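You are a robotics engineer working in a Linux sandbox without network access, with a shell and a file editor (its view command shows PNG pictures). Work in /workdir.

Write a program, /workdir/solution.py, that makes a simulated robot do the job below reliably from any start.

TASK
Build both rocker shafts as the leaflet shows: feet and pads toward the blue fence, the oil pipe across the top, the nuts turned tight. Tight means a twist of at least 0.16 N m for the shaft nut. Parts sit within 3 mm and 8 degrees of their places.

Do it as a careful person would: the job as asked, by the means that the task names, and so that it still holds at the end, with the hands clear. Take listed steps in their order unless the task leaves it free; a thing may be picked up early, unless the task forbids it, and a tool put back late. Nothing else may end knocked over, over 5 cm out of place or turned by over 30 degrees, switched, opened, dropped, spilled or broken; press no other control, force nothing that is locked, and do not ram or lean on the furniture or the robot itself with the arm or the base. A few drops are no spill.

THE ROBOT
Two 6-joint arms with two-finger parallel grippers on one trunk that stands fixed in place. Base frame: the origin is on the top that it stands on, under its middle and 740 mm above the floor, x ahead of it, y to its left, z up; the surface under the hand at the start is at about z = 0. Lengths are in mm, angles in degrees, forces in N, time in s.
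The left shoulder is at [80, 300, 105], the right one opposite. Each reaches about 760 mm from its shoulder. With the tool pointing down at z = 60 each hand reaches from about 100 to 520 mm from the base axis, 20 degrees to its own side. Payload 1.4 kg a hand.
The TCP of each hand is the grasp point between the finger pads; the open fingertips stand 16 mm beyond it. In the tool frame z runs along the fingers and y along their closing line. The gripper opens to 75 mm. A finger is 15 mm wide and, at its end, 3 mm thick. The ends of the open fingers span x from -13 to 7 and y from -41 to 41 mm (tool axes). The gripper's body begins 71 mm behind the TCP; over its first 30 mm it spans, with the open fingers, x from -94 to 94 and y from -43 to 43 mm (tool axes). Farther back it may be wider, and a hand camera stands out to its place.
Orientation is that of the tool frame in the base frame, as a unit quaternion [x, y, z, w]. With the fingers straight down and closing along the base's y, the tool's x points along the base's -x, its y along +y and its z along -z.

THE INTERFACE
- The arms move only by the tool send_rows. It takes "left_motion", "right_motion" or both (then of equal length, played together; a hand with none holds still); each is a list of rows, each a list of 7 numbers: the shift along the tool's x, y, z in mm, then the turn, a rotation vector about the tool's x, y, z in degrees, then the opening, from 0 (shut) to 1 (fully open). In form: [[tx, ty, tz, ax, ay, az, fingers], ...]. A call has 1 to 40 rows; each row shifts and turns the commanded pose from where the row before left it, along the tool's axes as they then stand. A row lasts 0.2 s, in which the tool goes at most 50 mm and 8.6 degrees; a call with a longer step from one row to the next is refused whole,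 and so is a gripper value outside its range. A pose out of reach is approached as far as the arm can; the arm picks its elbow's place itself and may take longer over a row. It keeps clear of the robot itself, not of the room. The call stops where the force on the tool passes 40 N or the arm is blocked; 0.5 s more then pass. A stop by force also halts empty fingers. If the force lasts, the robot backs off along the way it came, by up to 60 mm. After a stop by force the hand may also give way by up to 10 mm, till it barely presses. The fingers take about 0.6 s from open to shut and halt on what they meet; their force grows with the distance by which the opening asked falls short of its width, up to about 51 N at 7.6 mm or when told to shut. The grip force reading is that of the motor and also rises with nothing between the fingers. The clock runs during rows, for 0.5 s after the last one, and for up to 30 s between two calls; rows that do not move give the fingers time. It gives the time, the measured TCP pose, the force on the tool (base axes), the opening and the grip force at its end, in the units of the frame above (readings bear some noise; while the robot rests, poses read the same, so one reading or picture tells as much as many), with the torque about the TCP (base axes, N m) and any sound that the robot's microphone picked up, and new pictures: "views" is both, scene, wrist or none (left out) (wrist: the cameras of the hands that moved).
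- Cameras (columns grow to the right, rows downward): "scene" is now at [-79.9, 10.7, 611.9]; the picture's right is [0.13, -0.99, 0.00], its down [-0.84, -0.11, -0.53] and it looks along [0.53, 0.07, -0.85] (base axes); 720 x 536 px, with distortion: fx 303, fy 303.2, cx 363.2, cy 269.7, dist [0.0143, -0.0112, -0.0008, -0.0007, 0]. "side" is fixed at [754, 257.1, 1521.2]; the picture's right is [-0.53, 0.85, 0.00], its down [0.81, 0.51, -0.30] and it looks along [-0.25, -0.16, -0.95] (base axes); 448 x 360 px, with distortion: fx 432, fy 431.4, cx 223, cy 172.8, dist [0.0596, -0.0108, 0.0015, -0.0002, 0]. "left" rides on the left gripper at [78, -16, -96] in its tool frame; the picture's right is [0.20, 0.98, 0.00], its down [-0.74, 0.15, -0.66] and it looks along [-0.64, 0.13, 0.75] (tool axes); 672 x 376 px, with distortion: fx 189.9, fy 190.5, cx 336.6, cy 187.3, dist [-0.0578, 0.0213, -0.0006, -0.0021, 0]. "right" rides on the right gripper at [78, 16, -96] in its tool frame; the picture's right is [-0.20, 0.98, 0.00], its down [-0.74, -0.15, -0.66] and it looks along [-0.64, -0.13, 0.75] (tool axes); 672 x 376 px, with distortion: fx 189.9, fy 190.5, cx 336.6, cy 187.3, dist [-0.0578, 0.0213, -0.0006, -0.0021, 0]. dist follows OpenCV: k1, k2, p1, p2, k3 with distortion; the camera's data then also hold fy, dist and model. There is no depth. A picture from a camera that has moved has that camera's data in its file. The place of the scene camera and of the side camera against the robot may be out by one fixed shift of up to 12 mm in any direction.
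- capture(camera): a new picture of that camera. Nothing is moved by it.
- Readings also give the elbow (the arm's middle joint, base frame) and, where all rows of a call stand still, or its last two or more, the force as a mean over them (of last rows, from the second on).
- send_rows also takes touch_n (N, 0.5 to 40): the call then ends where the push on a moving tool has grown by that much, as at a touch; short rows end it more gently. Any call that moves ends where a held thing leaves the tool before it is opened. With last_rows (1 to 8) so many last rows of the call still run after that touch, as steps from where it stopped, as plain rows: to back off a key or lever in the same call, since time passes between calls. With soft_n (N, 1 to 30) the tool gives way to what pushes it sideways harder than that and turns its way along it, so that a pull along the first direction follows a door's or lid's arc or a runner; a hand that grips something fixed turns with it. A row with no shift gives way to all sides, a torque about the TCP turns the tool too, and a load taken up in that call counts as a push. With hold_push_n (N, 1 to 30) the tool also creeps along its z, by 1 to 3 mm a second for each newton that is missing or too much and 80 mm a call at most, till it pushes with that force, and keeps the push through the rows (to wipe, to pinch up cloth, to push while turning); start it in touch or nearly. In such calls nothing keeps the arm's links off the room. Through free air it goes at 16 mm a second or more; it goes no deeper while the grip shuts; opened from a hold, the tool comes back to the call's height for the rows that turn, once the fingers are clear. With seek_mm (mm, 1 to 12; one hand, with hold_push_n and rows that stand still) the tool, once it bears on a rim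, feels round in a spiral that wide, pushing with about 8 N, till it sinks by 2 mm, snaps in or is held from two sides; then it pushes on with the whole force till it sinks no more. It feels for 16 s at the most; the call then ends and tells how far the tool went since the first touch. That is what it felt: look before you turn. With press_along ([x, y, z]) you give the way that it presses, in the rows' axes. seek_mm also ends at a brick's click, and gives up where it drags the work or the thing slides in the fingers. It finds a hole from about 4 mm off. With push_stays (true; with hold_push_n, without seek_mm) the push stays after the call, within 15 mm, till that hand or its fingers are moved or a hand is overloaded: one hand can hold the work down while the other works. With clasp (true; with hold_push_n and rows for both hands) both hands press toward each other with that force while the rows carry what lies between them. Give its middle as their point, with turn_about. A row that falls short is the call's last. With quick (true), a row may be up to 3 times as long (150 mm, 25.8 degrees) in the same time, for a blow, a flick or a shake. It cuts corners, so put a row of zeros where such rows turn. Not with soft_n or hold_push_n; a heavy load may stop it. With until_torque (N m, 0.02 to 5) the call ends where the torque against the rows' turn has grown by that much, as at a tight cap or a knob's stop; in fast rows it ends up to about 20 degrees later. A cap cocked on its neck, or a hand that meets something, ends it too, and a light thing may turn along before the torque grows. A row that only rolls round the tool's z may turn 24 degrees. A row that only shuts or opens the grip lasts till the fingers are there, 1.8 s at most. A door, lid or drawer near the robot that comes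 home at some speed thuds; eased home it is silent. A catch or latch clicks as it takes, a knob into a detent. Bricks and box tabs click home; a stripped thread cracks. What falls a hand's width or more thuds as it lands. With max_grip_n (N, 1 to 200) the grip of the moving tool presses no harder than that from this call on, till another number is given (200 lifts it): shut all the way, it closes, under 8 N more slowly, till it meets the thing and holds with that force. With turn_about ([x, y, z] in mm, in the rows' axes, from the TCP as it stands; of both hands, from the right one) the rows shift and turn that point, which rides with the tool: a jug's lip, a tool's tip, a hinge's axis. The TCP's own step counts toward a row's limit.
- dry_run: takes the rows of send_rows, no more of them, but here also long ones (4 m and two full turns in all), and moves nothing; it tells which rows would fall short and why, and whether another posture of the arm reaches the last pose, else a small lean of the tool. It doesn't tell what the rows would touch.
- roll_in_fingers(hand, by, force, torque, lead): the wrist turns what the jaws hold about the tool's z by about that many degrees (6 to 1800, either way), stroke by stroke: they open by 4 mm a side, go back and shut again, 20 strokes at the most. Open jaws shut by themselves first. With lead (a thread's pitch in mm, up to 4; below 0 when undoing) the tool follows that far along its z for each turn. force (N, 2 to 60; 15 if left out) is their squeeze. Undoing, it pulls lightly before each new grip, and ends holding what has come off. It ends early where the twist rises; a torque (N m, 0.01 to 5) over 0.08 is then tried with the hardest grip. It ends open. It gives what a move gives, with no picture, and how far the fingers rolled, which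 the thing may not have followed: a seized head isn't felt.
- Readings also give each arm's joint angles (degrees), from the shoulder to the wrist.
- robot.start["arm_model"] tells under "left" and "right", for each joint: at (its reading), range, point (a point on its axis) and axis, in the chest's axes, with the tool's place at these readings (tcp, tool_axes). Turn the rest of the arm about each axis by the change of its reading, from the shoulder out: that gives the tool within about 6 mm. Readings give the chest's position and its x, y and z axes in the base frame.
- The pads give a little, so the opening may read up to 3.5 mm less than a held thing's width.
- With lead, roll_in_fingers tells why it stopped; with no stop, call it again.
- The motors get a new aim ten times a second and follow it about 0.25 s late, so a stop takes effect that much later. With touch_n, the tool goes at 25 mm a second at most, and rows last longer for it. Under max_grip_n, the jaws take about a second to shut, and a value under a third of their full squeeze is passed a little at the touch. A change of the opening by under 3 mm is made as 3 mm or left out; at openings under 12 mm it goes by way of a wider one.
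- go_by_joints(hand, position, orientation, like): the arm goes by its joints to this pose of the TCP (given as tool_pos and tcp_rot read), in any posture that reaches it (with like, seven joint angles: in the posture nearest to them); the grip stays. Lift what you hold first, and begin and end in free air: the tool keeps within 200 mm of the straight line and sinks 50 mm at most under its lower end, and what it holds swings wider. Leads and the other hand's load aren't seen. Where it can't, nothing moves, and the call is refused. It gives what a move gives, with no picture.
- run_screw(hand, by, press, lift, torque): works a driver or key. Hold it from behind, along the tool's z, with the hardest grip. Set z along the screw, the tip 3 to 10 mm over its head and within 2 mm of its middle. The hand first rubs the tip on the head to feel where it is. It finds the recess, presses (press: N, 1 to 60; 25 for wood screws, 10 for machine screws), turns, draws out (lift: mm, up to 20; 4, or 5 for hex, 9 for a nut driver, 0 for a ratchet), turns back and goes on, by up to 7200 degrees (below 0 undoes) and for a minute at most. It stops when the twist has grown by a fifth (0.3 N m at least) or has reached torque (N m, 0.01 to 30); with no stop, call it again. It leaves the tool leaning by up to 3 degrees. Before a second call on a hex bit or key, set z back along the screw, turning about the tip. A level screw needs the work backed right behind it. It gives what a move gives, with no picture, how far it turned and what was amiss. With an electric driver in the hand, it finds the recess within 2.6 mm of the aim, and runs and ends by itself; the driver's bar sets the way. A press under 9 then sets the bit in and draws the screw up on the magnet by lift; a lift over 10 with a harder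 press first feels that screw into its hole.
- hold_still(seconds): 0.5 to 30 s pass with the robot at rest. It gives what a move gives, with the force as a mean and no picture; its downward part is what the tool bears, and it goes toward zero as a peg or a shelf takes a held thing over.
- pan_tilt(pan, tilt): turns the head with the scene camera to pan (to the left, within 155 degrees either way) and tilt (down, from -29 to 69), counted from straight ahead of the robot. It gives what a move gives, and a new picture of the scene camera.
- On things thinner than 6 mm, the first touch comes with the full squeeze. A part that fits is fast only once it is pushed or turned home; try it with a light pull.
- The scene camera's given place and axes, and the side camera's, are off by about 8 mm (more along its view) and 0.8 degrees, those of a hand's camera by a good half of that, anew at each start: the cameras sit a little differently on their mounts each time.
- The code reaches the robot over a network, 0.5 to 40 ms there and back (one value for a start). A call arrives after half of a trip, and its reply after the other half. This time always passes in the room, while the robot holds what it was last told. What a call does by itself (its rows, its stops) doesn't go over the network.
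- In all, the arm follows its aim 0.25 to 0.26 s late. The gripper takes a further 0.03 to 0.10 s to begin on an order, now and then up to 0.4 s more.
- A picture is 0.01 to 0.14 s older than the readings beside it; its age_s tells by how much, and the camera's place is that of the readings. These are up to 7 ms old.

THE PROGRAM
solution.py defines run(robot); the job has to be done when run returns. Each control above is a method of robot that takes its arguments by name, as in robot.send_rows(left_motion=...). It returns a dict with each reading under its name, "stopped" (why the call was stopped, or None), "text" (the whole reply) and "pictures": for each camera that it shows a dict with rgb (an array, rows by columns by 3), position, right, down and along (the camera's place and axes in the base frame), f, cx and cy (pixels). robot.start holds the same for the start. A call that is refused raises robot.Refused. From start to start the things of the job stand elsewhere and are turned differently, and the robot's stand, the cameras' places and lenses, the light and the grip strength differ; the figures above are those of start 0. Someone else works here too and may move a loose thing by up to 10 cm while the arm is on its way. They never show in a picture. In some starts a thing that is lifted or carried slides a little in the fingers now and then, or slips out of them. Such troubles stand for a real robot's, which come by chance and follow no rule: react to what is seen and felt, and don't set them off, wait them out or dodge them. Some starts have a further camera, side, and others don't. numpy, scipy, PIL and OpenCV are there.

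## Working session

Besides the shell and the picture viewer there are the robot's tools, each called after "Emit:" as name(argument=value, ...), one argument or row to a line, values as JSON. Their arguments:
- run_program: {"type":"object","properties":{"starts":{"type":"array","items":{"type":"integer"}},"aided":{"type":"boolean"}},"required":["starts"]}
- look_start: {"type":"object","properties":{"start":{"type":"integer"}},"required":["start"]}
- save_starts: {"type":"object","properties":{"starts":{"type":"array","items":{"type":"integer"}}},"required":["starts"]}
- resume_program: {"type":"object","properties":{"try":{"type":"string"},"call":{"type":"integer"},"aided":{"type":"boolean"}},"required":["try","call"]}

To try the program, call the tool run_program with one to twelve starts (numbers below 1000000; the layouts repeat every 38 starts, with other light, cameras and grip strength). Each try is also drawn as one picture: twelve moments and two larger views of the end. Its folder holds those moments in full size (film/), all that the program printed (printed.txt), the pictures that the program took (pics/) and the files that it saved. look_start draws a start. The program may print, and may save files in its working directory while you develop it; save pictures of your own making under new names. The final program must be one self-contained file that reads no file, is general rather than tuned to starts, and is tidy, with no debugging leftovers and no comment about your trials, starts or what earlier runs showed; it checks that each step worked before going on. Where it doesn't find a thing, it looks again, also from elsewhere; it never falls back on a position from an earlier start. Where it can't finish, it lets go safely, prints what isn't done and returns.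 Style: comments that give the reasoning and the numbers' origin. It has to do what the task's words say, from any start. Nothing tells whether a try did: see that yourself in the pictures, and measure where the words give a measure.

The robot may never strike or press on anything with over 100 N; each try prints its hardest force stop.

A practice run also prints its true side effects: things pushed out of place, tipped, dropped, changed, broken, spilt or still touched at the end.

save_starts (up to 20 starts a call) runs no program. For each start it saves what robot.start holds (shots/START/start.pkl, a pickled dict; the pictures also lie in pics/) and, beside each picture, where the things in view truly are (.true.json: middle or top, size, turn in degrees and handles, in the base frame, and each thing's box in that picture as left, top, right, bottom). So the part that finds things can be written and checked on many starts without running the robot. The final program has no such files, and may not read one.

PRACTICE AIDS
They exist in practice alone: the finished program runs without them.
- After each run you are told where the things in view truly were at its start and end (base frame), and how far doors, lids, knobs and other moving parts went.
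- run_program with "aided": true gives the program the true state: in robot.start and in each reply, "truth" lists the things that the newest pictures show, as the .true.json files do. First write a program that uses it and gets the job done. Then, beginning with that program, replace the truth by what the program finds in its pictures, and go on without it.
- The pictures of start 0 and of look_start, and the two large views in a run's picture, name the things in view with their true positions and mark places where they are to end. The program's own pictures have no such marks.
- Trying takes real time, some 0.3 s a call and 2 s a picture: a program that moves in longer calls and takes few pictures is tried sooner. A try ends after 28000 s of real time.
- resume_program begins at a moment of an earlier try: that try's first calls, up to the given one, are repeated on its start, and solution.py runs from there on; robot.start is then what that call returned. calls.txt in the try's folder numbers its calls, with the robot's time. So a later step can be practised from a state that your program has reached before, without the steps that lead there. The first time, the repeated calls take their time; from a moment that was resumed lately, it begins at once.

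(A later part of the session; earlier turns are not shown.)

```bash
cd /workdir; cat src/f_arm.py src/g_plan.py
```

```text
# ----------------------------------------------------------------------------
# One arm: moves that allow for its joints' friction, and pictures that correct its readings.
# ----------------------------------------------------------------------------
class Trouble(Exception):
    """A step didn't work out; the caller looks again and tries anew."""


FULL_GAP = 75.0
BACKLASH = np.array([0.2, 0.04, 0.03, 0.04, 0.05, 0.03])    # degrees each way, seen in pictures


class Arm:
    def __init__(self, robot, hand):
        self.robot, self.hand, self.chain = robot, hand, Chain(hand)
        self.mount = nominal_mount(hand)
        self.opening = FULL_GAP
        self.play, self.motors = np.zeros(6), None
        self.read(robot.start)
        self.command = None     # the commanded joints; unknown at first and after a stop

    def read(self, reply):
        rot = Rotation.from_quat(reply[self.hand + "_tcp_rot"]).as_matrix()
        motors = inverse(self.hand, pose(rot, reply[self.hand + "_tool_pos"]))
        if self.motors is not None:
            self.play = np.clip(self.play + motors - self.motors, -BACKLASH, BACKLASH)
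            self.chain.moved(norm((motors - self.motors) * JOINT_TRAVEL))
        self.motors, self.q = motors, motors - self.play
        self.gap = reply[self.hand + "_finger_gap"]
        self.force = np.array(reply[self.hand + "_wrist_force"])
        self.torque = np.array(reply[self.hand + "_wrist_torque"])

    @property
    def tool(self):
        return self.chain.tool(self.q)

    def lag(self, q, way):
        """By how much the joints trail their command (degrees) when they have moved this way.

        It is friction, which grows with a joint's load, and a little sag; fitted to many stops.
        """
        levers = gravity_levers(self.hand, q)
        return (way * ([0.38, 0.45, 0.55, 0.62, 0.5, 0.65] + np.abs(levers) * [0, 0.95, 1.05, 0, 5, 0])
                - levers * [0, 0.35, 0.5, 2, 10, 0])

    def rest_command(self):
        """Rows count from the commanded pose, which can't be read: set it to where the arm is."""
        tool = forward(self.hand, np.clip(self.motors, JOINT_LOW + 1, JOINT_HIGH - 1))
        like = [*self.motors[:2], 0.0, *self.motors[2:]]
        self.command = inverse(self.hand, tool)
        self.read(self.robot.go_by_joints(
            hand=self.hand, position=tool[:3, 3].tolist(), like=[float(a) for a in like],
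            orientation=Rotation.from_matrix(tool[:3, :3]).as_quat().tolist()))

    def send(self, commands, **options):
        """One row for each set of commanded joints. Tells whether a stop asked for has ended it."""
        commands = self.split(np.clip(commands, JOINT_LOW + 0.1, JOINT_HIGH - 0.1))
        poses = forward(self.hand, np.vstack([self.command, commands]))
        rows = np.c_[six(inv(poses[:-1]) @ poses[1:]), np.full(len(commands), self.opening / FULL_GAP)]
        for first in range(0, len(rows), 40):
            reply = self.robot.send_rows(**{self.hand + "_motion": rows[first:first + 40].tolist()},
                                         **options)
            self.read(reply)
            if reply["stopped"]:
                self.rest_command()
                if options.keys() & {"touch_n", "until_torque"}:
                    return True
                raise Trouble("the %s arm was stopped: %s" % (self.hand, reply["stopped"]))
        self.command = commands[-1]
        return False

    def follow(self, postures, stride, rest=3, **options):
        """Go through closely spaced postures at stride mm a row, easing in and out, and rest.

        Each joint's command leads by its lag. A joint that goes on the way it came keeps the lag
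        that it has, for the first degrees.
        """
        if self.command is None:
            self.rest_command()
        postures = np.vstack([self.q, postures])
        moves = six(inv(forward(self.hand, postures[:-1])) @ forward(self.hand, postures[1:]))
        # A row may turn 8.6 degrees and go 50 mm, so a degree counts like 6 mm.
        way = np.r_[0, np.cumsum(np.maximum(norm(moves[:, :3], axis=1), 6 * norm(moves[:, 3:], axis=1)))]
        count = int(way[-1] / stride) + 2
        speeds = np.minimum(1, np.minimum(np.arange(count) + 1, count - np.arange(count)) / 2.2)
        marks = np.cumsum(speeds) / speeds.sum() * way[-1]
        stations = np.array([np.interp(marks, way, joint) for joint in postures.T]).T
        lag = self.command - self.motors
        came = np.sign(lag) * (np.abs(lag) > 0.5 * np.abs(self.lag(self.q, np.sign(lag))))
        extra = np.clip(lag - self.lag(self.q, came), -0.5, 0.5)
        at, command, commands = self.q.copy(), self.command.copy(), []
        for station in stations:
            moving = np.abs(station - at) * JOINT_TRAVEL > 0.4
            going = np.sign(station - at)
            extra = extra * np.where(moving, (going == came) * np.exp(-np.abs(station - at) / 12), 1)
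            command = np.where(moving, station + going * BACKLASH + self.lag(station, going) + extra, command)
            at = np.where(moving, station, at)
            commands.append(command)
        return self.send(commands + [command] * rest, **options)

    def split(self, commands):
        """Halve the rows that are too long for the robot."""
        commands = np.vstack([self.command, commands])
        while True:
            poses = forward(self.hand, commands)
            moves = six(inv(poses[:-1]) @ poses[1:])
            long = np.flatnonzero((norm(moves[:, :3], axis=1) > 49) | (norm(moves[:, 3:], axis=1) > 8.5))
            if not len(long):
                return commands[1:]
            commands = np.insert(commands, long + 1, (commands[long] + commands[long + 1]) / 2, 0)

    def travel(self, goal, room, balls=None, stride=40):
        """Go to the posture goal by a clear way."""
        fingers = finger_balls(self.gap)
        balls = fingers if balls is None else np.vstack([fingers, balls])
        for margin in (25, 12):
            way = find_way(room, self.chain, self.q, goal, balls, margin)
            if way is not None:
                return self.follow(np.vstack([joint_line(a, b, 8)[1:] for a, b in zip(way, way[1:])]), stride)
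        raise Trouble("no clear way for the %s arm" % self.hand)

    def glide(self, *tools, stride=8, **options):
        """Go through these true poses in straight lines."""
        poses = [self.tool]
        for tool in tools:
            poses += list(between(poses[-1], tool, int(norm(six(inv(poses[-1]) @ tool)) / 3) + 1))
        postures = self.chain.solve(np.array(poses[1:]))
        if leeway(postures).min() < min(-1.0, leeway(self.q) - 1):
            raise Trouble("the %s arm can't reach there" % self.hand)
        return self.follow(postures, stride, **options)

    def settle(self, tool, within=1.5, tries=4):
        """Nudge the joints through their friction till the tool is at this pose. In free air only.

        The shoulder and the elbow stick and slip in jumps of 3 mm or so; what is left after them
        is taken out by the wrist, at the price of a slight tilt.
        """
        for _ in range(tries):
            off = tool[:3, 3] - self.tool[:3, 3]
            if norm(off * (1, 1, 0.6)) < within:
                break
            need = self.chain.solve(tool) - self.q
            need[:3] *= np.abs(need[:3]) > (0.25, 0.35, 0.35)
            slopes = (self.chain.tool(self.q + np.eye(6)) - self.tool)[:, :3, 3].T
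            left, wrist = (off - slopes @ need) * (1, 1, 0.3), slopes[:, 3:5] * np.c_[[1, 1, 0.3]]
            need[3:5] += np.linalg.solve(wrist.T @ wrist + np.eye(2), wrist.T @ left)
            way = np.sign(need)
            # A joint that turns back is asked a little too little, so that it doesn't overshoot.
            lead = way * np.maximum((self.command - self.motors) * way, 0.8 * self.lag(self.q, way) * way)
            self.send([np.where(np.abs(need) * JOINT_TRAVEL > 0.35,
                                self.q + need + way * BACKLASH + lead,
                                self.motors + 0.8 * (self.command - self.motors))] * 3)

    def grip(self, opening, **options):
        if self.command is None:
            self.rest_command()
        self.opening = opening
        self.send(np.array([self.command] * 2), **options)

    def look(self):
        """A picture of the hand camera, placed by what is known of the arm so far."""
        view = View(self.robot.capture(camera=self.hand)["pictures"][self.hand])
        view.cover_gripper(self.mount, self.gap)
        view.frame = self.tool @ self.mount
        return view

    def sight(self, view, shape, frame, free=(1e-3, 1e-3, 1e-3), blockers=(), search=None):
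        """Fit a shape that lies at about frame, with this spread of x, y and yaw."""
        tool, prior = self.tool, np.zeros((9, 9))
        prior[:6, :6], prior[6:, 6:] = self.chain.doubt(self.q), np.diag(np.square(free))
        fit = Fit(view, shape, lambda x: inv(tool @ nudge(x[..., :6]) @ self.mount) @ frame
                  @ flat(x[..., 6], x[..., 7], 0, x[..., 8]), prior, blockers)
        if search:
            fit.search(search)
        return fit.refine()

    def learn(self, fit):
        """Correct the arm by a fit from sight; gives the shape's pose."""
        self.chain.learn(self.q, fit.x[:6], fit.covariance()[:6, :6])
        fit.view.frame = self.tool @ self.mount
        return fit.view.frame @ fit.frame_of(fit.x)


# ----------------------------------------------------------------------------
# Choosing holds. A part stays level, so one hold has to do both where it lies and where it goes.
# ----------------------------------------------------------------------------
HOVER = 45.0        # the hand looks at a part from this far over its hold
OVER_STUD = STUD_TOP + 14
SPARE = 20.0        # the fingers open this much wider than the part


def comfort(chain, room, tools, gap):
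    """A mark for each of the tool's poses: -inf where it is out of reach or too near something."""
    q = chain.solve(tools)
    marks = np.minimum(leeway(q), 14) / 2
    good = marks > 1
    marks[~good] = -np.inf
    if good.any():
        bulk = room.bulk(chain, q[good])
        tips = room.tips(chain, tools[good], finger_balls(gap), bench=False)
        marks[good] += np.where((bulk > 5) & (tips > 1.5),
                                np.minimum(bulk, 25) / 2.5 + np.minimum(tips, 8), -np.inf)
    return marks


def bench_marks(chain, room, kind, frames):
    """marks[frame, hold]: how well the hand takes the part there, or sets it down."""
    marks = np.empty((len(frames), len(kind.holds)))
    for k, hold in enumerate(kind.holds):
        tools = frames @ hold.tool
        marks[:, k] = comfort(chain, room, tools, hold.width + SPARE)
        good = np.isfinite(marks[:, k])
        marks[good, k] = np.minimum(marks[good, k], comfort(
            chain, room, shifted(tools[good], (0, 0, HOVER)), hold.width + SPARE))
    return marks


def shaft_marks(chain, room, kind, seat):
    """marks[turn, hold] for putting a part on its seat, and how far over it the hand must let go.

    The fence and the shaft's top keep the gripper from the lower seats; the part slides the rest.
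    """
    heights = np.r_[np.arange(OVER_STUD - seat[2, 3], 0, -4.0), 0]
    marks = np.full((len(kind.turns), len(kind.holds)), -np.inf)
    drops = np.zeros(marks.shape)
    for (i, yaw), (k, hold) in product(enumerate(kind.turns), enumerate(kind.holds)):
        tools = seat @ flat(0, 0, heights, yaw) @ hold.tool
        reach = leeway(chain.solve(tools)).min()
        if reach < 2 or hold.pitch < 20:
            continue
        clear = np.isfinite(comfort(chain, room, tools, hold.width + 4))
        last = np.argmin(np.r_[clear, False]) - 1
        # The part must be well on the shaft by then; the pipe and the nuts go all the way.
        if last >= 0 and heights[last] <= max(0, SHOULDER_Z - 25 - seat[2, 3]):
            drops[i, k] = heights[last]
            # A steep hand sees the part and the stud from above, not edge on.
            marks[i, k] = min(reach, 12) - 0.25 * heights[last] - 0.3 * hold.pitch
    return marks, drops
```

```bash
cd /workdir; cat dev/h.py dev/e11.py dev/mk2.sh; cat dev/e10.py
```

```text
import pickle,time
np.set_printoptions(suppress=True,linewidth=170,precision=2)
LOG=[]
_look=Arm.look
def look(self,tag=''):
    p=self.robot.capture(camera=self.hand)['pictures'][self.hand]
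    v=View(p); v.cover_gripper(self.mount,self.gap); v.frame=self.tool@self.mount
    LOG.append(dict(cam=self.hand,h=self.hand,tag=tag,pic=p,frame=v.frame.copy(),mount=self.mount,gap=self.gap,q=self.q.copy())); v.log=LOG[-1]
    return v
Arm.look=look
def save(**k): pickle.dump(dict(log=LOG,**k),open('log.pkl','wb'))
PARK=np.array([100.,-10,100,85,0,0])
def calibrate(arm,F,room,n=5):
    rng=np.random.default_rng(1); N=8000; shape=fixture_shape()
    T=pose(attitude(yaw_of(F)+90+rng.uniform(-110,110,N),rng.uniform(0,55,N)),place(F,np.c_[rng.uniform(-300,300,N),rng.uniform(-260,40,N),rng.uniform(80,290,N)]))
    q=arm.chain.solve(T); ok=leeway(q)>5; T,q=T[ok],q[ok]; C=T@arm.mount
    P=place(inv(C)@F,np.array([[x,y,z] for x in(-120,0,110) for y,z in((-40,10),(31,145),(31,10),(0,80))],float)); u,v=P[...,0]/P[...,2],P[...,1]/P[...,2]
    vis=((P[...,2]>20)&(np.abs(u)<1.6)&(np.abs(v)<0.92)&~((v>-0.05)&(np.abs(u)<0.7))).mean(1)
    ok=(vis>0.65)&(norm(P.mean(1),axis=1)<330)&(place(inv(F),C[:,:3,3])[:,1]<10); q=q[ok]
    q=q[room.clearance(arm.chain,q,finger_balls(75))>45][:120]; done=[]
    for k in range(n):
        i=np.argmax([np.trace(arm.chain.doubt(x)[:3,:3]) for x in q]) if k else np.argmin(norm((q-np.median(q,0))*JOINT_TRAVEL,axis=1))
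        arm.travel(q[i],room); v=arm.look('cal')
        f=arm.sight(v,shape,F,search=((6,4000,1.2),(4,2000,0.5),(2.5,1500,0.25),(1.5,1000,0.1)) if k==0 else ((3,1000,1.2),(1.5,600,0.4)))
        done.append((round(f.support,2),round(norm(f.x[:3]),1)))
        if f.support>0.5: arm.learn(f)
    print(arm.hand,np.array(done).tolist())
def setup(robot,hands=('left','right'),extra=()):
    F,sup=find_fixture(View(robot.start['pictures']['scene'])); arms={h:Arm(robot,h) for h in SIDE}
    fixed=fixture_blocks(F)+shaft_blocks(F,-65)+shaft_blocks(F,65)+[block(F,-700,-150,200,400,300),block(F,380,900,300,500,130)]
    room=Room(fixed+[post(300,0,900,30)])
    for h,a in arms.items():
        a.mount,_=fit_mount(View(robot.start['pictures'][h]),h,75); a.travel(PARK*[SIDE[h],1,1,1,1,1],room)
    for h in hands:
        calibrate(arms[h],F,room)
        if h!=hands[-1]: arms[h].travel(PARK*[SIDE[h],1,1,1,1,1],room)
    return F,arms,room,Room(fixed)

CALLS=[]
class Spy:
    def __init__(s,robot): s.r=robot; s.start=robot.start; s.Refused=robot.Refused; s.n=0
    def __getattr__(s,name):
        def call(**k):
            out=getattr(s.r,name)(**k); s.n+=name!='dry_run'
            CALLS.append(dict(n=s.n,name=name,args=k,out={a:b for a,b in out.items() if a!='pictures'})); return out
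        return call
_send=Arm.send
def send(self,commands,**o):
    try: _send(self,commands,**o)
    finally: CALLS[-1].update(h=self.hand,cmds=np.array(commands),motors=self.motors.copy())
Arm.send=send
def save(**k): pickle.dump(dict(log=LOG,calls=CALLS,**k),open('log.pkl','wb'))
def stage0():
    c=lambda k,x,y,yaw,z=0,o=(0,0):(k,flat(x,y,z,yaw)@flat(-o[0],-o[1]))
    return [c(PEDESTAL,134,-130,-16,0,(0,6.2)),c(WASHER,450,-127,0,12),c(INLET,592,-18,168,0,(-8,1)),c(SLEEVE,536,-386,0),c(INLET,264,412,99,0,(-8,1)),c(WASHER,450,-189,0,12),c(PEDESTAL,183,-224,-79,0,(0,6.2)),c(PEDESTAL,553,-175,27,0,(0,6.2)),
      c(WASHER,450,-251,0,12),c(EXHAUST,99,154,36,0,(-4,1)),c(SLEEVE,372,-162,0),c(EXHAUST,279,248,47,0,(-4,1)),c(WASHER,450,-313,0,12),c(PEDESTAL,282,-332,-14,0,(0,6.2)),c(PIPE,170,-12,139),c(NUT,523,48,-61)]
def in_hand(arm,kind,hold,tag='held',v=None,sp=[1,0.3,1.5,0.3,1.5,2]):
    v=v or arm.look(tag); C=inv(hold@arm.mount); head=np.degrees(np.arctan2(*hold[1::-1,2])); mid=flat(0,0,19.5 if kind is PIPE else kind.height/2,head)
    f=Fit(v,kind.shape,lambda x:C@mid@nudge(x)@inv(mid),sp).search(((1.5,1000,0.8),)).refine((1.5,1.2,0.9,0.7,0.6,0.6))
    v.log['px']=f.visible(f.x)[1]
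    print('  in hand',f.x,'sup',round(f.support,2))
    return inv(arm.mount@f.frame_of(f.x))
def pick(arm,kind,P,H,room):
    hold=H.tool; arm.travel(arm.chain.solve(shifted(P@hold,(0,0,45))),room); arm.grip(min(75,H.width+SPARE))
    v=arm.look('hover'); f=arm.sight(v,kind.shape,P,(6,6,6),search=((3,3000,1.2),(1.5,1500,0.4))); P=arm.learn(f); v.log['px']=f.visible(f.x)[1]
    print(kind.name,'hover',f.x,round(f.support,2)); assert f.support>0.5
    arm.glide(shifted(P@hold,(0,0,20)),shifted(P@hold,(0,0,2))); print('  glide',six(inv(P@hold)@arm.tool)); arm.settle(P@hold)
    v=arm.look('grasp'); f=arm.sight(v,kind.shape,P,(1.5,1.5,2),search=((1.5,1000,1),)); P=arm.learn(f); v.log['px']=f.visible(f.x)[1]
    print('  grasp',f.x,round(f.support,2),'off',six(inv(P@hold)@arm.tool))
    hold=inv(P)@arm.tool; hold=hold@pose(at=(0,(inv(hold)@[0,0,kind.height/2,1])[1],0)); arm.grip(0); print('  gap',arm.gap)
    arm.glide(shifted(arm.tool,(0,0,45))); return in_hand(arm,kind,hold,sp=[1.2,0.3,2,0.5,1.5,3])
def aim(arm,kind,hold,F,seat,stacks,tag):
    v=arm.look(tag); hold=in_hand(arm,kind,hold,v=v); part=arm.tool@inv(hold)
    f=arm.sight(v,fixture_shape(stacks),F,blockers=[(kind.shape,inv(F)@part)],search=((2,800,1),)); arm.learn(f); v.log['px']=np.vstack([v.log['px'],f.visible(f.x)[1]])
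    print('  ',tag,'fix',f.x[:6],round(f.support,2),'part off',six(inv(seat)@arm.tool@inv(hold)))
    return hold
def choose(arms,kind,P,seat,room):
    best=(-np.inf,)
    for a in arms.values():
        b=bench_marks(a.chain,room,kind,P@flat(0,0,0,kind.turns)); s,d=shaft_marks(a.chain,room,kind,seat); m=b.max(0)+s.max(0); k=m.argmax()
        print(a.hand,'bench',b.max(0),'shaft',s.max(0))
        if m[k]>best[0]: best=(m[k],a,kind.holds[k],P@flat(0,0,0,kind.turns[b[:,k].argmax()]),seat@flat(0,0,0,kind.turns[s[:,k].argmax()]))
    print(kind.name,best[1].hand,best[2].pitch,yaw_of(best[3]),yaw_of(best[4])); return best[1:]
def run(robot):
    robot=Spy(robot); F,arms,room,bare=setup(robot,('left','right')); parts=stage0(); arms['right'].travel(PARK*[-1,1,1,1,1,1],room)
    for a in arms.values(): a.command=None
    try:
        kind,P=parts[15]; P=shifted(P,F[:3,3]-(360,50,0)); R=Room(bare.blocks+[b for k,p in parts[:15] for b in k.blocks(p)])
        arm,H,P,seat=choose(arms,NUT,P,F@flat(-65,0,156),R)
        hold=pick(arm,NUT,P,H,room); head=round(yaw_of(inv(F)@seat)); seat=F@flat(-65,0,0)
        for h in range(-30,200,10): print(h,round(float(leeway(arm.chain.solve(seat@flat(0,0,178,h)@hold)))),end='; ')
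        head=105 if arm.hand=='left' else 185
        at=lambda z,h=head:seat@flat(0,0,z,h)@hold
        arm.travel(arm.chain.solve(at(190)),room,carried(inv(hold),NUT.balls)); arm.settle(at(184),2)
        hold=aim(arm,NUT,hold,F,seat@flat(0,0,184,head),(40,40),'above'); arm.settle(at(180),0.7,6)
        hold=aim(arm,NUT,hold,F,seat@flat(0,0,180,head),(40,40),'above'); arm.settle(at(179),0.7,6)
        off=lambda h:six(inv(seat@flat(0,0,0,h))@arm.tool@inv(hold))
        print('settled',off(head)); arm.glide(at(170),stride=3); print('pressed',off(head),arm.force); arm.look('pressed')
        pickle.dump((F,arm.hand,arm.chain,arm.mount,hold,robot.n),open('state.pkl','wb'))
        for k in range(6):
            z=off(head)[2]
            arm.glide(*[at(z-4,h) for h in np.arange(head-10,head-111,-10)],stride=35); print('turned',off(head-110),arm.force,arm.torque); arm.look('turned')
            arm.rest_command(); z=off(head-110)[2]; arm.grip(32); arm.look('open')
            arm.glide(*[at(z,h) for h in np.arange(head-100,head+1,10)],stride=45); arm.grip(0); print('gap',arm.gap,off(head))
            if arm.gap<10: break
    finally: save(F=F)
#!/bin/bash
cat /workdir/src/[a-y]_*.py "$@" > /workdir/solution.py
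TOE={PEDESTAL:5,INLET:3,EXHAUST:3,WASHER:-5,SLEEVE:6,PIPE:9,NUT:4}
def holds(kind):
    out=[];w=[]
    for x,y,heading,play,width in kind.grips:
        for dh in (np.arange(-180,180,15.) if play==180 else np.linspace(-play,play,5) if play else [0]):
            for pitch in (20,25,30,35,40):
                R=attitude(heading+dh,pitch); corner=np.array([x,y,TOE[kind]])-(8-0.22*pitch)*turn(2,heading+dh)[:,0]
                out.append(pose(R,corner-R@(5.7,0,16))); w.append((width,heading+dh,pitch))
    return np.array(out),np.array(w)
def in_hand(arm,kind,hold,tag='held',v=None,sp=[1,0.3,1.5,0.3,1.5,2]):
    v=v or arm.look(tag); C=inv(hold@arm.mount); head=np.degrees(np.arctan2(*hold[1::-1,2])); mid=flat(0,0,kind.height/2,head)
    f=Fit(v,kind.shape,lambda x:C@mid@nudge(x)@inv(mid),sp).search(((1.5,1000,0.8),)).refine((1.5,1.2,0.9,0.7,0.6,0.6))
    v.log['px']=f.visible(f.x)[1]
    print('  in hand',f.x,'sup',round(f.support,2))
    return inv(arm.mount@f.frame_of(f.x))
def pick(arm,kind,P,hold,width,room,bare):
    arm.travel(arm.chain.solve(shifted(P@hold,(0,0,45))),room); arm.grip(min(75,width+22))
    v=arm.look('hover'); f=arm.sight(v,kind.shape,P,(6,6,20 if kind is NUT else 4),search=((3,3000,1.2),(1.5,1500,0.4))); P=arm.learn(f); v.log['px']=f.visible(f.x)[1]
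    print(kind.name,'hover',f.x,round(f.support,2))
    arm.glide(shifted(P@hold,(0,0,20)),P@hold)
    v=arm.look('grasp'); f=arm.sight(v,kind.shape,P,(1.5,1.5,2),search=((1.5,1000,1),)); P=arm.learn(f); v.log['px']=f.visible(f.x)[1]
    print('  grasp',f.x,round(f.support,2),'off',six(inv(P@hold)@arm.tool))
    hold=inv(P)@arm.tool; hold=hold@pose(at=(0,(inv(hold)@[0,0,kind.height/2,1])[1],0)); arm.grip(0); print('  gap',arm.gap)
    arm.glide(shifted(arm.tool,(0,0,45))); return in_hand(arm,kind,hold,sp=[1.2,0.3,2,0.5,1.5,4])
def choose(arm,kind,P,F,x,bare):
    H,w=holds(kind); best=None
    yaws=np.arange(0,360,15.) if kind.period==0 else np.arange(0,360,kind.period)
    q=arm.chain.solve(P@H); a=np.minimum(leeway(q),leeway(arm.chain.solve(shifted(P@H,(0,0,45)))))
    for i in np.flatnonzero(a>3):
        if bare.clearance(arm.chain,q[i][None],finger_balls(w[i,0]+22))[0]<1.5: continue
        for yaw in yaws:
            if kind.period==0 and abs(wrap(yaw+w[i,1]-(70 if arm.hand=='left' else 110)))>25: continue
            zs=np.arange(190,30,-3.); T=F@flat(x,0,zs,yaw)@H[i]; qq=arm.chain.solve(T); m=leeway(qq).min()
            if m<2: continue
            ok=(bare.bulk(arm.chain,qq)>6)&(bare.tips(arm.chain,T,finger_balls(w[i,0]+5))>1.5); ok[-1]=False; k=np.argmin(ok)
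            if k==0: continue
            sc=min(m,a[i],8)-0.2*zs[k-1]-0.1*w[i,2]
            if best is None or sc>best[0]: best=(sc,H[i],w[i],yaw,zs[k-1])
    print(kind.name,'plan',best[2:],round(best[0],1)); return best[1:]
def aim(arm,kind,hold,F,x,yaw,z,stacks,tag):
    v=arm.look(tag); hold=in_hand(arm,kind,hold,v=v); part=arm.tool@inv(hold)
    f=arm.sight(v,fixture_shape(stacks),F,blockers=[(kind.shape,inv(F)@part)],search=((2,800,1),)); arm.learn(f); v.log['px']=np.vstack([v.log['px'],f.visible(f.x)[1]])
    print('  ',tag,'fix',f.x[:6],round(f.support,2),'part off',six(inv(F@flat(x,0,z,yaw))@arm.tool@inv(hold)))
    return hold
def insert(arm,kind,hold,F,x,yaw,low,seat,stacks,room):
    rng=np.random.default_rng(int(seat)); head=np.degrees(np.arctan2(*(flat(0,0,0,yaw)@hold)[1::-1,2]))
    if kind is PEDESTAL: head=90
    def at(z,d=0,tilt=0,e=(0,0),side=0,roll=0): return F@flat(x+e[0],e[1],z,head)@pose(turn(1,-tilt)@turn(0,-roll),(-d,side,0))@flat(0,0,0,yaw-head)@hold
    off=lambda z:six(inv(F@flat(x,0,z,head))@arm.tool@inv(hold)@flat(0,0,0,head-yaw))
    arm.travel(arm.chain.solve(at(190,0,4)),room,carried(inv(hold),kind.balls)); print('   lag',arm.command-arm.motors,off(190))
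    hold=aim(arm,kind,hold,F,x,yaw,190,stacks,'above'); arm.glide(at(184,0,4),stride=6); print('   184',off(184))
    arm.glide(at(170,0,2),at(158,1.5,2),stride=6)
    S=SHOULDER_Z
    for k in range(6):
        if k<1: hold=aim(arm,kind,hold,F,x,yaw,158,stacks,'stud')
        e=rng.normal(size=2)*(1.2 if k else 0)
        if kind is PEDESTAL:
            arm.glide(at(S+6,3,-1,e),at(S-4,3,-1,e),at(S-6,0,-1,e,2,4),at(S-7,-2,0,e,2,5),at(S-8,-2,0,e,-4,5),at(S-14,-1,0,e,-2,0),at(S-20,0,0,e),stride=4)
        else: arm.glide(at(S+3,2.5,7,e),at(S-5,2.5,7,e),at(S-7,-4,7,e),at(S-14,-2,0,e),at(S-20,0,0,e),stride=4)
        print('   try',e,off(S-20),arm.force); ok=off(S-20)[2]<12
        if not ok: arm.look('fail')
        if k<5: arm.glide(at(S+4,0,0),at(158,1.5,2),stride=6)
    if not ok: raise Trouble('not on')
    low=max(low,seat); arm.glide(at((S-20+low)/2),stride=8); print('   mid',off((S-20+low)/2),arm.force)
    if off((S-20+low)/2)[2]<15: arm.glide(at(low),stride=8); print('   low',low,off(low),arm.force)
    hold=aim(arm,kind,hold,F,x,yaw,low,stacks,'low'); arm.rest_command()
    arm.grip(arm.gap+8); arm.look('released'); arm.glide(shifted(arm.tool,(0,0,186-off(0)[2]))); arm.grip(75)
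def run(robot):
    robot=Spy(robot); F,arms,room,bare=setup(robot,('left','right')); stacks=[40,40]
    try:
      for h,kind,P,k in (('right',PEDESTAL,flat(278,-341,0,-13),1),('right',WASHER,flat(446,-252,12,0),1),('left',EXHAUST,flat(272,248,0,47.7),1),('right',SLEEVE,flat(367,-163,0,0),1)):
        a=arms[h]; o=arms[OTHER[h]]
        if abs(o.q[0])<90: o.travel(PARK*[SIDE[o.hand],1,1,1,1,1],room); o.command=None
        hold,w,yaw,low=choose(a,kind,P,F,SHAFT_X[k],bare)
        hold=pick(a,kind,P,hold,w[0],room,bare); insert(a,kind,hold,F,SHAFT_X[k],yaw,low,stacks[k],stacks,room); stacks[k]+=kind.height
    finally: save(F=F)
```

```bash
cd /workdir; sed -i 's/    try: _send(self,commands,\*\*o)/    try: return _send(self,commands,**o)/' dev/h.py; dev/mk2.sh dev/h.py dev/e11.py; python3 -c "import solution"; cat dev/sh.py dev/calls.py dev/lib.py
```

```text
# show logged pictures: sh.py run "[idx]" cols scale [crop]
from lib import *
L=pickle.load(open(sys.argv[1]+'/log.pkl','rb'))['log']
if len(sys.argv)<3: print([(i,l['tag']) for i,l in enumerate(L)]); sys.exit()
idx=eval(sys.argv[2]); sc=float(sys.argv[4]); x0,x1,y0,y1=eval(sys.argv[5]) if len(sys.argv)>5 else (0,720,0,536); ims=[]
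for i in idx:
    l=L[i]; im=l['pic']['rgb']; px=l.get('px',np.zeros((0,2)))
    if l['cam']!='scene': im=im[::-1,::-1]; px=np.array([671,375])-px
    ims.append(draw(im[y0:y1,x0:x1],px-[x0,y0],sc))
mont(ims,int(sys.argv[3]),labels=[f"{i} {L[i]['tag']}" for i in idx])
from lib import *
C=pickle.load(open(sys.argv[1]+'/log.pkl','rb'))['calls']
a,b=(int(sys.argv[2]),int(sys.argv[3])) if len(sys.argv)>2 else (0,9999)
import re
for c in C:
    if not a<=c['n']<=b or c['name']=='capture': continue
    o=c['out']; extra=[l for l in o['text'].split('\n') if not re.match(r'(left_|right_|clock|chest|head)',l)]
    s=f"{c['n']} {c['name'][:4]} t={o['clock']}"
    if 'cmds' in c: s+=f" {c['h'][0]} n={len(c['cmds'])} lag {np.round(c['cmds'][-1]-c['motors'],1)} q {np.round(c['motors']).astype(int)} F {o[c['h']+'_wrist_force']}"
    print(s,' | '.join(extra)[:400])
import glob,pickle,json,sys,time
for _f in sorted(glob.glob('/workdir/src/[a-y]_*.py')): exec(compile(open(_f).read(),_f,'exec'))
sys.path.insert(0,'/workdir/dev')
from mont import mont
from edge import draw
np.set_printoptions(suppress=True,linewidth=170,precision=2)
def start(s): return pickle.load(open(f'/workdir/shots/{s}/start.pkl','rb'))
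ALLT=pickle.load(open('/workdir/dev/allt.pkl','rb'))
class FakeRobot:
    def __init__(s,start): s.start=start
def put(arm,pic,lag=None):
    """set an offline arm to the posture at which the picture was taken"""
    v=View(pic); m=inverse(arm.hand,v.frame@inv(nominal_mount(arm.hand))); arm.chain.moved(norm((m-arm.motors)*JOINT_TRAVEL)); arm.motors=m
    arm.play=BACKLASH*np.clip((lag-m)/0.5,-1,1) if lag is not None else 0*m; arm.q=m-arm.play
    v.cover_gripper(arm.mount,arm.gap); v.frame=arm.tool@arm.mount; return v
```

Emit:
run_program(
  starts=[0],
)

```text
start 0: the program crashed; ended at 98 s after 49 calls; force stops 0; side effects: rs nut0 is still touched; picture: runs/016_start0/film.png
truly, at the start (base frame, mm): shaft pedestal middle [134.0, -130.0, 11.0], turned -16.0 degrees; thrust washer middle [450.0, -127.0, 14.0], turned -90.0 degrees; inlet rocker middle [592.0, -18.0, 8.0], turned 168.0 degrees; spacer sleeve middle [536.0, -386.0, 12.0], turned -102.0 degrees; inlet rocker middle [264.0, 412.0, 8.0], turned 99.0 degrees; thrust washer middle [450.0, -189.0, 14.0], turned -90.0 degrees; shaft pedestal middle [183.0, -224.0, 11.0], turned -79.0 degrees; shaft pedestal middle [553.0, -175.0, 11.0], turned 27.0 degrees; thrust washer middle [450.0, -251.0, 14.0], turned -90.0 degrees; exhaust rocker middle [99.0, 154.0, 8.0], turned 36.0 degrees; spacer sleeve middle [372.0, -162.0, 12.0], turned 86.0 degrees; exhaust rocker middle [279.0, 248.0, 8.0], turned 47.0 degrees; thrust washer middle [450.0, -313.0, 14.0], turned -90.0 degrees; shaft pedestal middle [282.0, -332.0, 11.0], turned -14.0 degrees; oil pipe middle [170.0, -12.0, 12.0], turned 139.0 degrees; shaft nut middle [523.0, 48.0, 8.0], turned -61.0 degrees
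truly, at the end (base frame, mm): shaft pedestal middle [134.0, -130.0, 11.0], turned -16.0 degrees; thrust washer middle [450.0, -127.0, 14.0], turned -90.0 degrees; inlet rocker middle [592.0, -18.0, 8.0], turned 168.0 degrees; spacer sleeve middle [536.0, -386.0, 12.0], turned -102.0 degrees; inlet rocker middle [264.0, 412.0, 8.0], turned 99.0 degrees; thrust washer middle [450.0, -189.0, 14.0], turned -90.0 degrees; shaft pedestal middle [183.0, -224.0, 11.0], turned -79.0 degrees; shaft pedestal middle [553.0, -175.0, 11.0], turned 27.0 degrees; thrust washer middle [450.0, -251.0, 14.0], turned -90.0 degrees; exhaust rocker middle [99.0, 154.0, 8.0], turned 36.0 degrees; spacer sleeve middle [372.0, -162.0, 12.0], turned 86.0 degrees; exhaust rocker middle [279.0, 248.0, 8.0], turned 47.0 degrees; thrust washer middle [450.0, -313.0, 14.0], turned -90.0 degrees; shaft pedestal middle [282.0, -332.0, 11.0], turned -14.0 degrees; oil pipe middle [170.0, -12.0, 12.0], turned 139.0 degrees; shaft nut middle [360.0, 117.0, 184.0], turned 13.0 degrees
left [[0.78, 3.9], [0.79, 1.7], [0.7, 1.8], [0.71, 0.7], [0.71, 1.0]]
right [[0.78, 10.6], [0.73, 2.1], [0.77, 2.2], [0.77, 1.8], [0.71, 0.9]]
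left bench [ -inf  -inf  -inf 22.43 19.18  -inf  -inf  -inf  -inf] shaft [-inf -inf -inf  6.   4.5  3.   1.5  0.  -1.5]
right bench [-inf -inf -inf -inf -inf -inf -inf -inf -inf] shaft [-inf -inf -inf -inf -inf -inf -inf  0.  -1.5]
nut left 20 -61.0 -29.16830460610186
nut hover [-0.19 -0.07 -0.14 -0.01 -0.    0.01 -3.78  2.64  2.41] 0.73
  glide [-1.29 -0.29 -4.25  0.02  0.04  0.1 ]
  grasp [ 0.15  0.58 -0.3  -0.03 -0.03  0.    0.24 -1.29 -0.1 ] 0.74 off [-1.2   1.84 -4.41 -0.19 -0.21  0.01]
  gap 20.5
  in hand [ 0.03 -0.05  0.01  0.03 -0.36  0.31] sup 0.69
-30 -10; -20 -5; -10 -1; 0 3; 10 7; 20 10; 30 12; 40 14; 50 15; 60 15; 70 14; 80 13; 90 11; 100 8; 110 5; 120 1; 130 -3; 140 -7; 150 -12; 160 -16; 170 -20; 180 -24; 190 -28;   in hand [ 0.   -0.04 -0.18  0.01  0.23 -0.02] sup 0.71
   above fix [ 0.88 -0.83  1.4  -0.19 -0.03 -0.05] 0.69 part off [-0.65 -0.01 -2.09  0.26  0.22  0.18]
  in hand [-0.01 -0.02 -0.04  0.01  0.26 -0.08] sup 0.72
   above fix [ 0.09 -0.18 -0.01  0.   -0.   -0.04] 0.69 part off [ 0.1   0.07 -0.86  0.22  0.06  0.06]
settled [  0.1    0.07 179.14   0.22   0.06   0.06]
pressed [  0.35   1.33 175.99  -0.15  -0.59   0.11] [ 4.5 -3.5  5.6]
Traceback (most recent call last):
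  File "solution.py", line 1259, in run
    pickle.dump((F,arm.hand,arm.chain,arm.mount,hold,robot.n),open('state.pkl','wb'))
    ~~~~~~~~~~~^^^^^^^^^^^^^^^^^^^^^^^^^^^^^^^^^^^^^^^^^^^^^^^^^^^^^^^^^^^^^^^^^^^^^^
_pickle.PicklingError: Can't pickle <class '<run_path>.Chain'>: import of module '<run_path>' failed
```

```bash
cd /workdir; sed -i "s/pickle.dump((F,arm.hand,arm.chain,arm.mount,hold,robot.n)/pickle.dump((F,arm.hand,vars(arm.chain),arm.mount,hold,robot.n)/" dev/e11.py; dev/mk2.sh dev/h.py dev/e11.py; cd dev; python3 sh.py ../runs/016_start0; python3 sh.py ../runs/016_start0 "[10,11,12,13,14,15]" 3 1.6 "(170,500,60,376)"
```

```text
[(0, 'cal'), (1, 'cal'), (2, 'cal'), (3, 'cal'), (4, 'cal'), (5, 'cal'), (6, 'cal'), (7, 'cal'), (8, 'cal'), (9, 'cal'), (10, 'hover'), (11, 'grasp'), (12, 'held'), (13, 'above'), (14, 'above'), (15, 'pressed')]
```

Emit:
run_program(
  starts=[0],
)

```text
start 0: the program ran to its end; ended at 169 s after 87 calls; force stops 0; side effects: none; picture: runs/017_start0/film.png
truly, at the start (base frame, mm): shaft pedestal middle [134.0, -130.0, 11.0], turned -16.0 degrees; thrust washer middle [450.0, -127.0, 14.0], turned -90.0 degrees; inlet rocker middle [592.0, -18.0, 8.0], turned 168.0 degrees; spacer sleeve middle [536.0, -386.0, 12.0], turned -102.0 degrees; inlet rocker middle [264.0, 412.0, 8.0], turned 99.0 degrees; thrust washer middle [450.0, -189.0, 14.0], turned -90.0 degrees; shaft pedestal middle [183.0, -224.0, 11.0], turned -79.0 degrees; shaft pedestal middle [553.0, -175.0, 11.0], turned 27.0 degrees; thrust washer middle [450.0, -251.0, 14.0], turned -90.0 degrees; exhaust rocker middle [99.0, 154.0, 8.0], turned 36.0 degrees; spacer sleeve middle [372.0, -162.0, 12.0], turned 86.0 degrees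; exhaust rocker middle [279.0, 248.0, 8.0], turned 47.0 degrees; thrust washer middle [450.0, -313.0, 14.0], turned -90.0 degrees; shaft pedestal middle [282.0, -332.0, 11.0], turned -14.0 degrees; oil pipe middle [170.0, -12.0, 12.0], turned 139.0 degrees; shaft nut middle [523.0, 48.0, 8.0], turned -61.0 degrees
truly, at the end (base frame, mm): shaft pedestal middle [134.0, -130.0, 11.0], turned -16.0 degrees; thrust washer middle [450.0, -127.0, 14.0], turned -90.0 degrees; inlet rocker middle [592.0, -18.0, 8.0], turned 168.0 degrees; spacer sleeve middle [536.0, -386.0, 12.0], turned -102.0 degrees; inlet rocker middle [264.0, 412.0, 8.0], turned 99.0 degrees; thrust washer middle [450.0, -189.0, 14.0], turned -90.0 degrees; shaft pedestal middle [183.0, -224.0, 11.0], turned -79.0 degrees; shaft pedestal middle [553.0, -175.0, 11.0], turned 27.0 degrees; thrust washer middle [450.0, -251.0, 14.0], turned -90.0 degrees; exhaust rocker middle [99.0, 154.0, 8.0], turned 36.0 degrees; spacer sleeve middle [372.0, -162.0, 12.0], turned 86.0 degrees; exhaust rocker middle [279.0, 248.0, 8.0], turned 47.0 degrees; thrust washer middle [450.0, -313.0, 14.0], turned -90.0 degrees; shaft pedestal middle [282.0, -332.0, 11.0], turned -14.0 degrees; oil pipe middle [170.0, -12.0, 12.0], turned 139.0 degrees; shaft nut middle [360.0, 115.0, 173.0], turned 55.0 degrees
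left [[0.77, 3.9], [0.79, 2.3], [0.71, 0.8], [0.72, 1.1], [0.71, 0.9]]
right [[0.79, 10.2], [0.72, 2.4], [0.77, 0.4], [0.77, 2.0], [0.72, 0.8]]
left bench [ -inf  -inf  -inf 22.24 19.18  -inf  -inf  -inf  -inf] shaft [-inf -inf -inf  6.   4.5  3.   1.5  0.  -1.5]
right bench [-inf -inf -inf -inf -inf -inf -inf -inf -inf] shaft [-inf -inf -inf -inf -inf -inf -inf  0.  -1.5]
nut left 20 -61.0 -29.16830460610186
nut hover [-0.25 -0.02 -0.28 -0.01 -0.02  0.01 -3.82  1.87  2.81] 0.71
  glide [-1.85 -0.89 -3.81  0.   -0.2   0.25]
  grasp [ 0.16  0.44 -0.13 -0.02 -0.01 -0.    0.18 -1.03 -0.09] 0.73 off [-0.62  1.46 -2.   -0.35 -0.25  0.15]
  gap 20.8
  in hand [ 0.14 -0.16 -0.08 -0.01 -0.52  0.24] sup 0.7
-30 -9; -20 -5; -10 0; 0 4; 10 7; 20 10; 30 13; 40 14; 50 15; 60 15; 70 15; 80 13; 90 11; 100 8; 110 5; 120 1; 130 -3; 140 -7; 150 -12; 160 -16; 170 -20; 180 -24; 190 -27;   in hand [ 0.02 -0.03 -0.19  0.    0.06  0.18] sup 0.7
   above fix [ 0.41 -0.72  0.96 -0.2   0.05 -0.19] 0.67 part off [-1.08  0.07 -1.4   0.33  0.35  0.48]
  in hand [-0.04 -0.    0.    0.    0.12  0.11] sup 0.72
   above fix [ 0.07 -0.11  0.28 -0.07 -0.04 -0.04] 0.67 part off [-0.45 -0.55 -0.45 -0.02  0.04  0.48]
settled [ -0.36   0.39 179.39   0.22  -0.08  -0.39]
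pressed [ -0.64  -0.4  169.27   0.3    0.32  -0.31] [ 3.9 -4.5  3.7]
turned [ -1.02   0.   168.17  -0.17  -0.34   0.68] [-5.   1.7 -2.9] [0.1  0.2  0.08]
gap 20.3 [  2.33  -0.53 170.3   -0.12  -0.49   0.19]
turned [  1.37   0.16 169.44   0.43  -0.76   0.41] [-7.   2.2  0.4] [-0.04 -0.01  0.1 ]
gap 17.9 [ -0.    -0.39 171.32  -0.16  -0.03   0.03]
turned [ -0.56   0.13 170.56   0.1   -0.18   0.84] [-5.7  2.5  0.6] [0.11 0.28 0.09]
gap 17.9 [ -0.47  -0.51 170.9    0.06  -0.18   0.07]
turned [ -1.17   0.34 170.66   0.28  -0.18   0.71] [-4.7  1.5 -0.5] [0.07 0.26 0.09]
gap 17.9 [ -0.26  -0.45 172.34  -0.03  -0.16   0.05]
turned [ -1.24   0.03 171.76   0.27  -0.2    0.78] [-4.5  1.7 -0.5] [0.11 0.16 0.08]
gap 17.7 [  1.34  -0.57 173.73   0.04  -0.37   0.17]
turned [  1.9    0.33 173.21   0.36  -0.35   0.31] [-7.3  2.2 -0.8] [ 0.   -0.04  0.07]
gap 0.0 [  1.52  -1.43 175.22  -0.29  -0.3    0.25]
```

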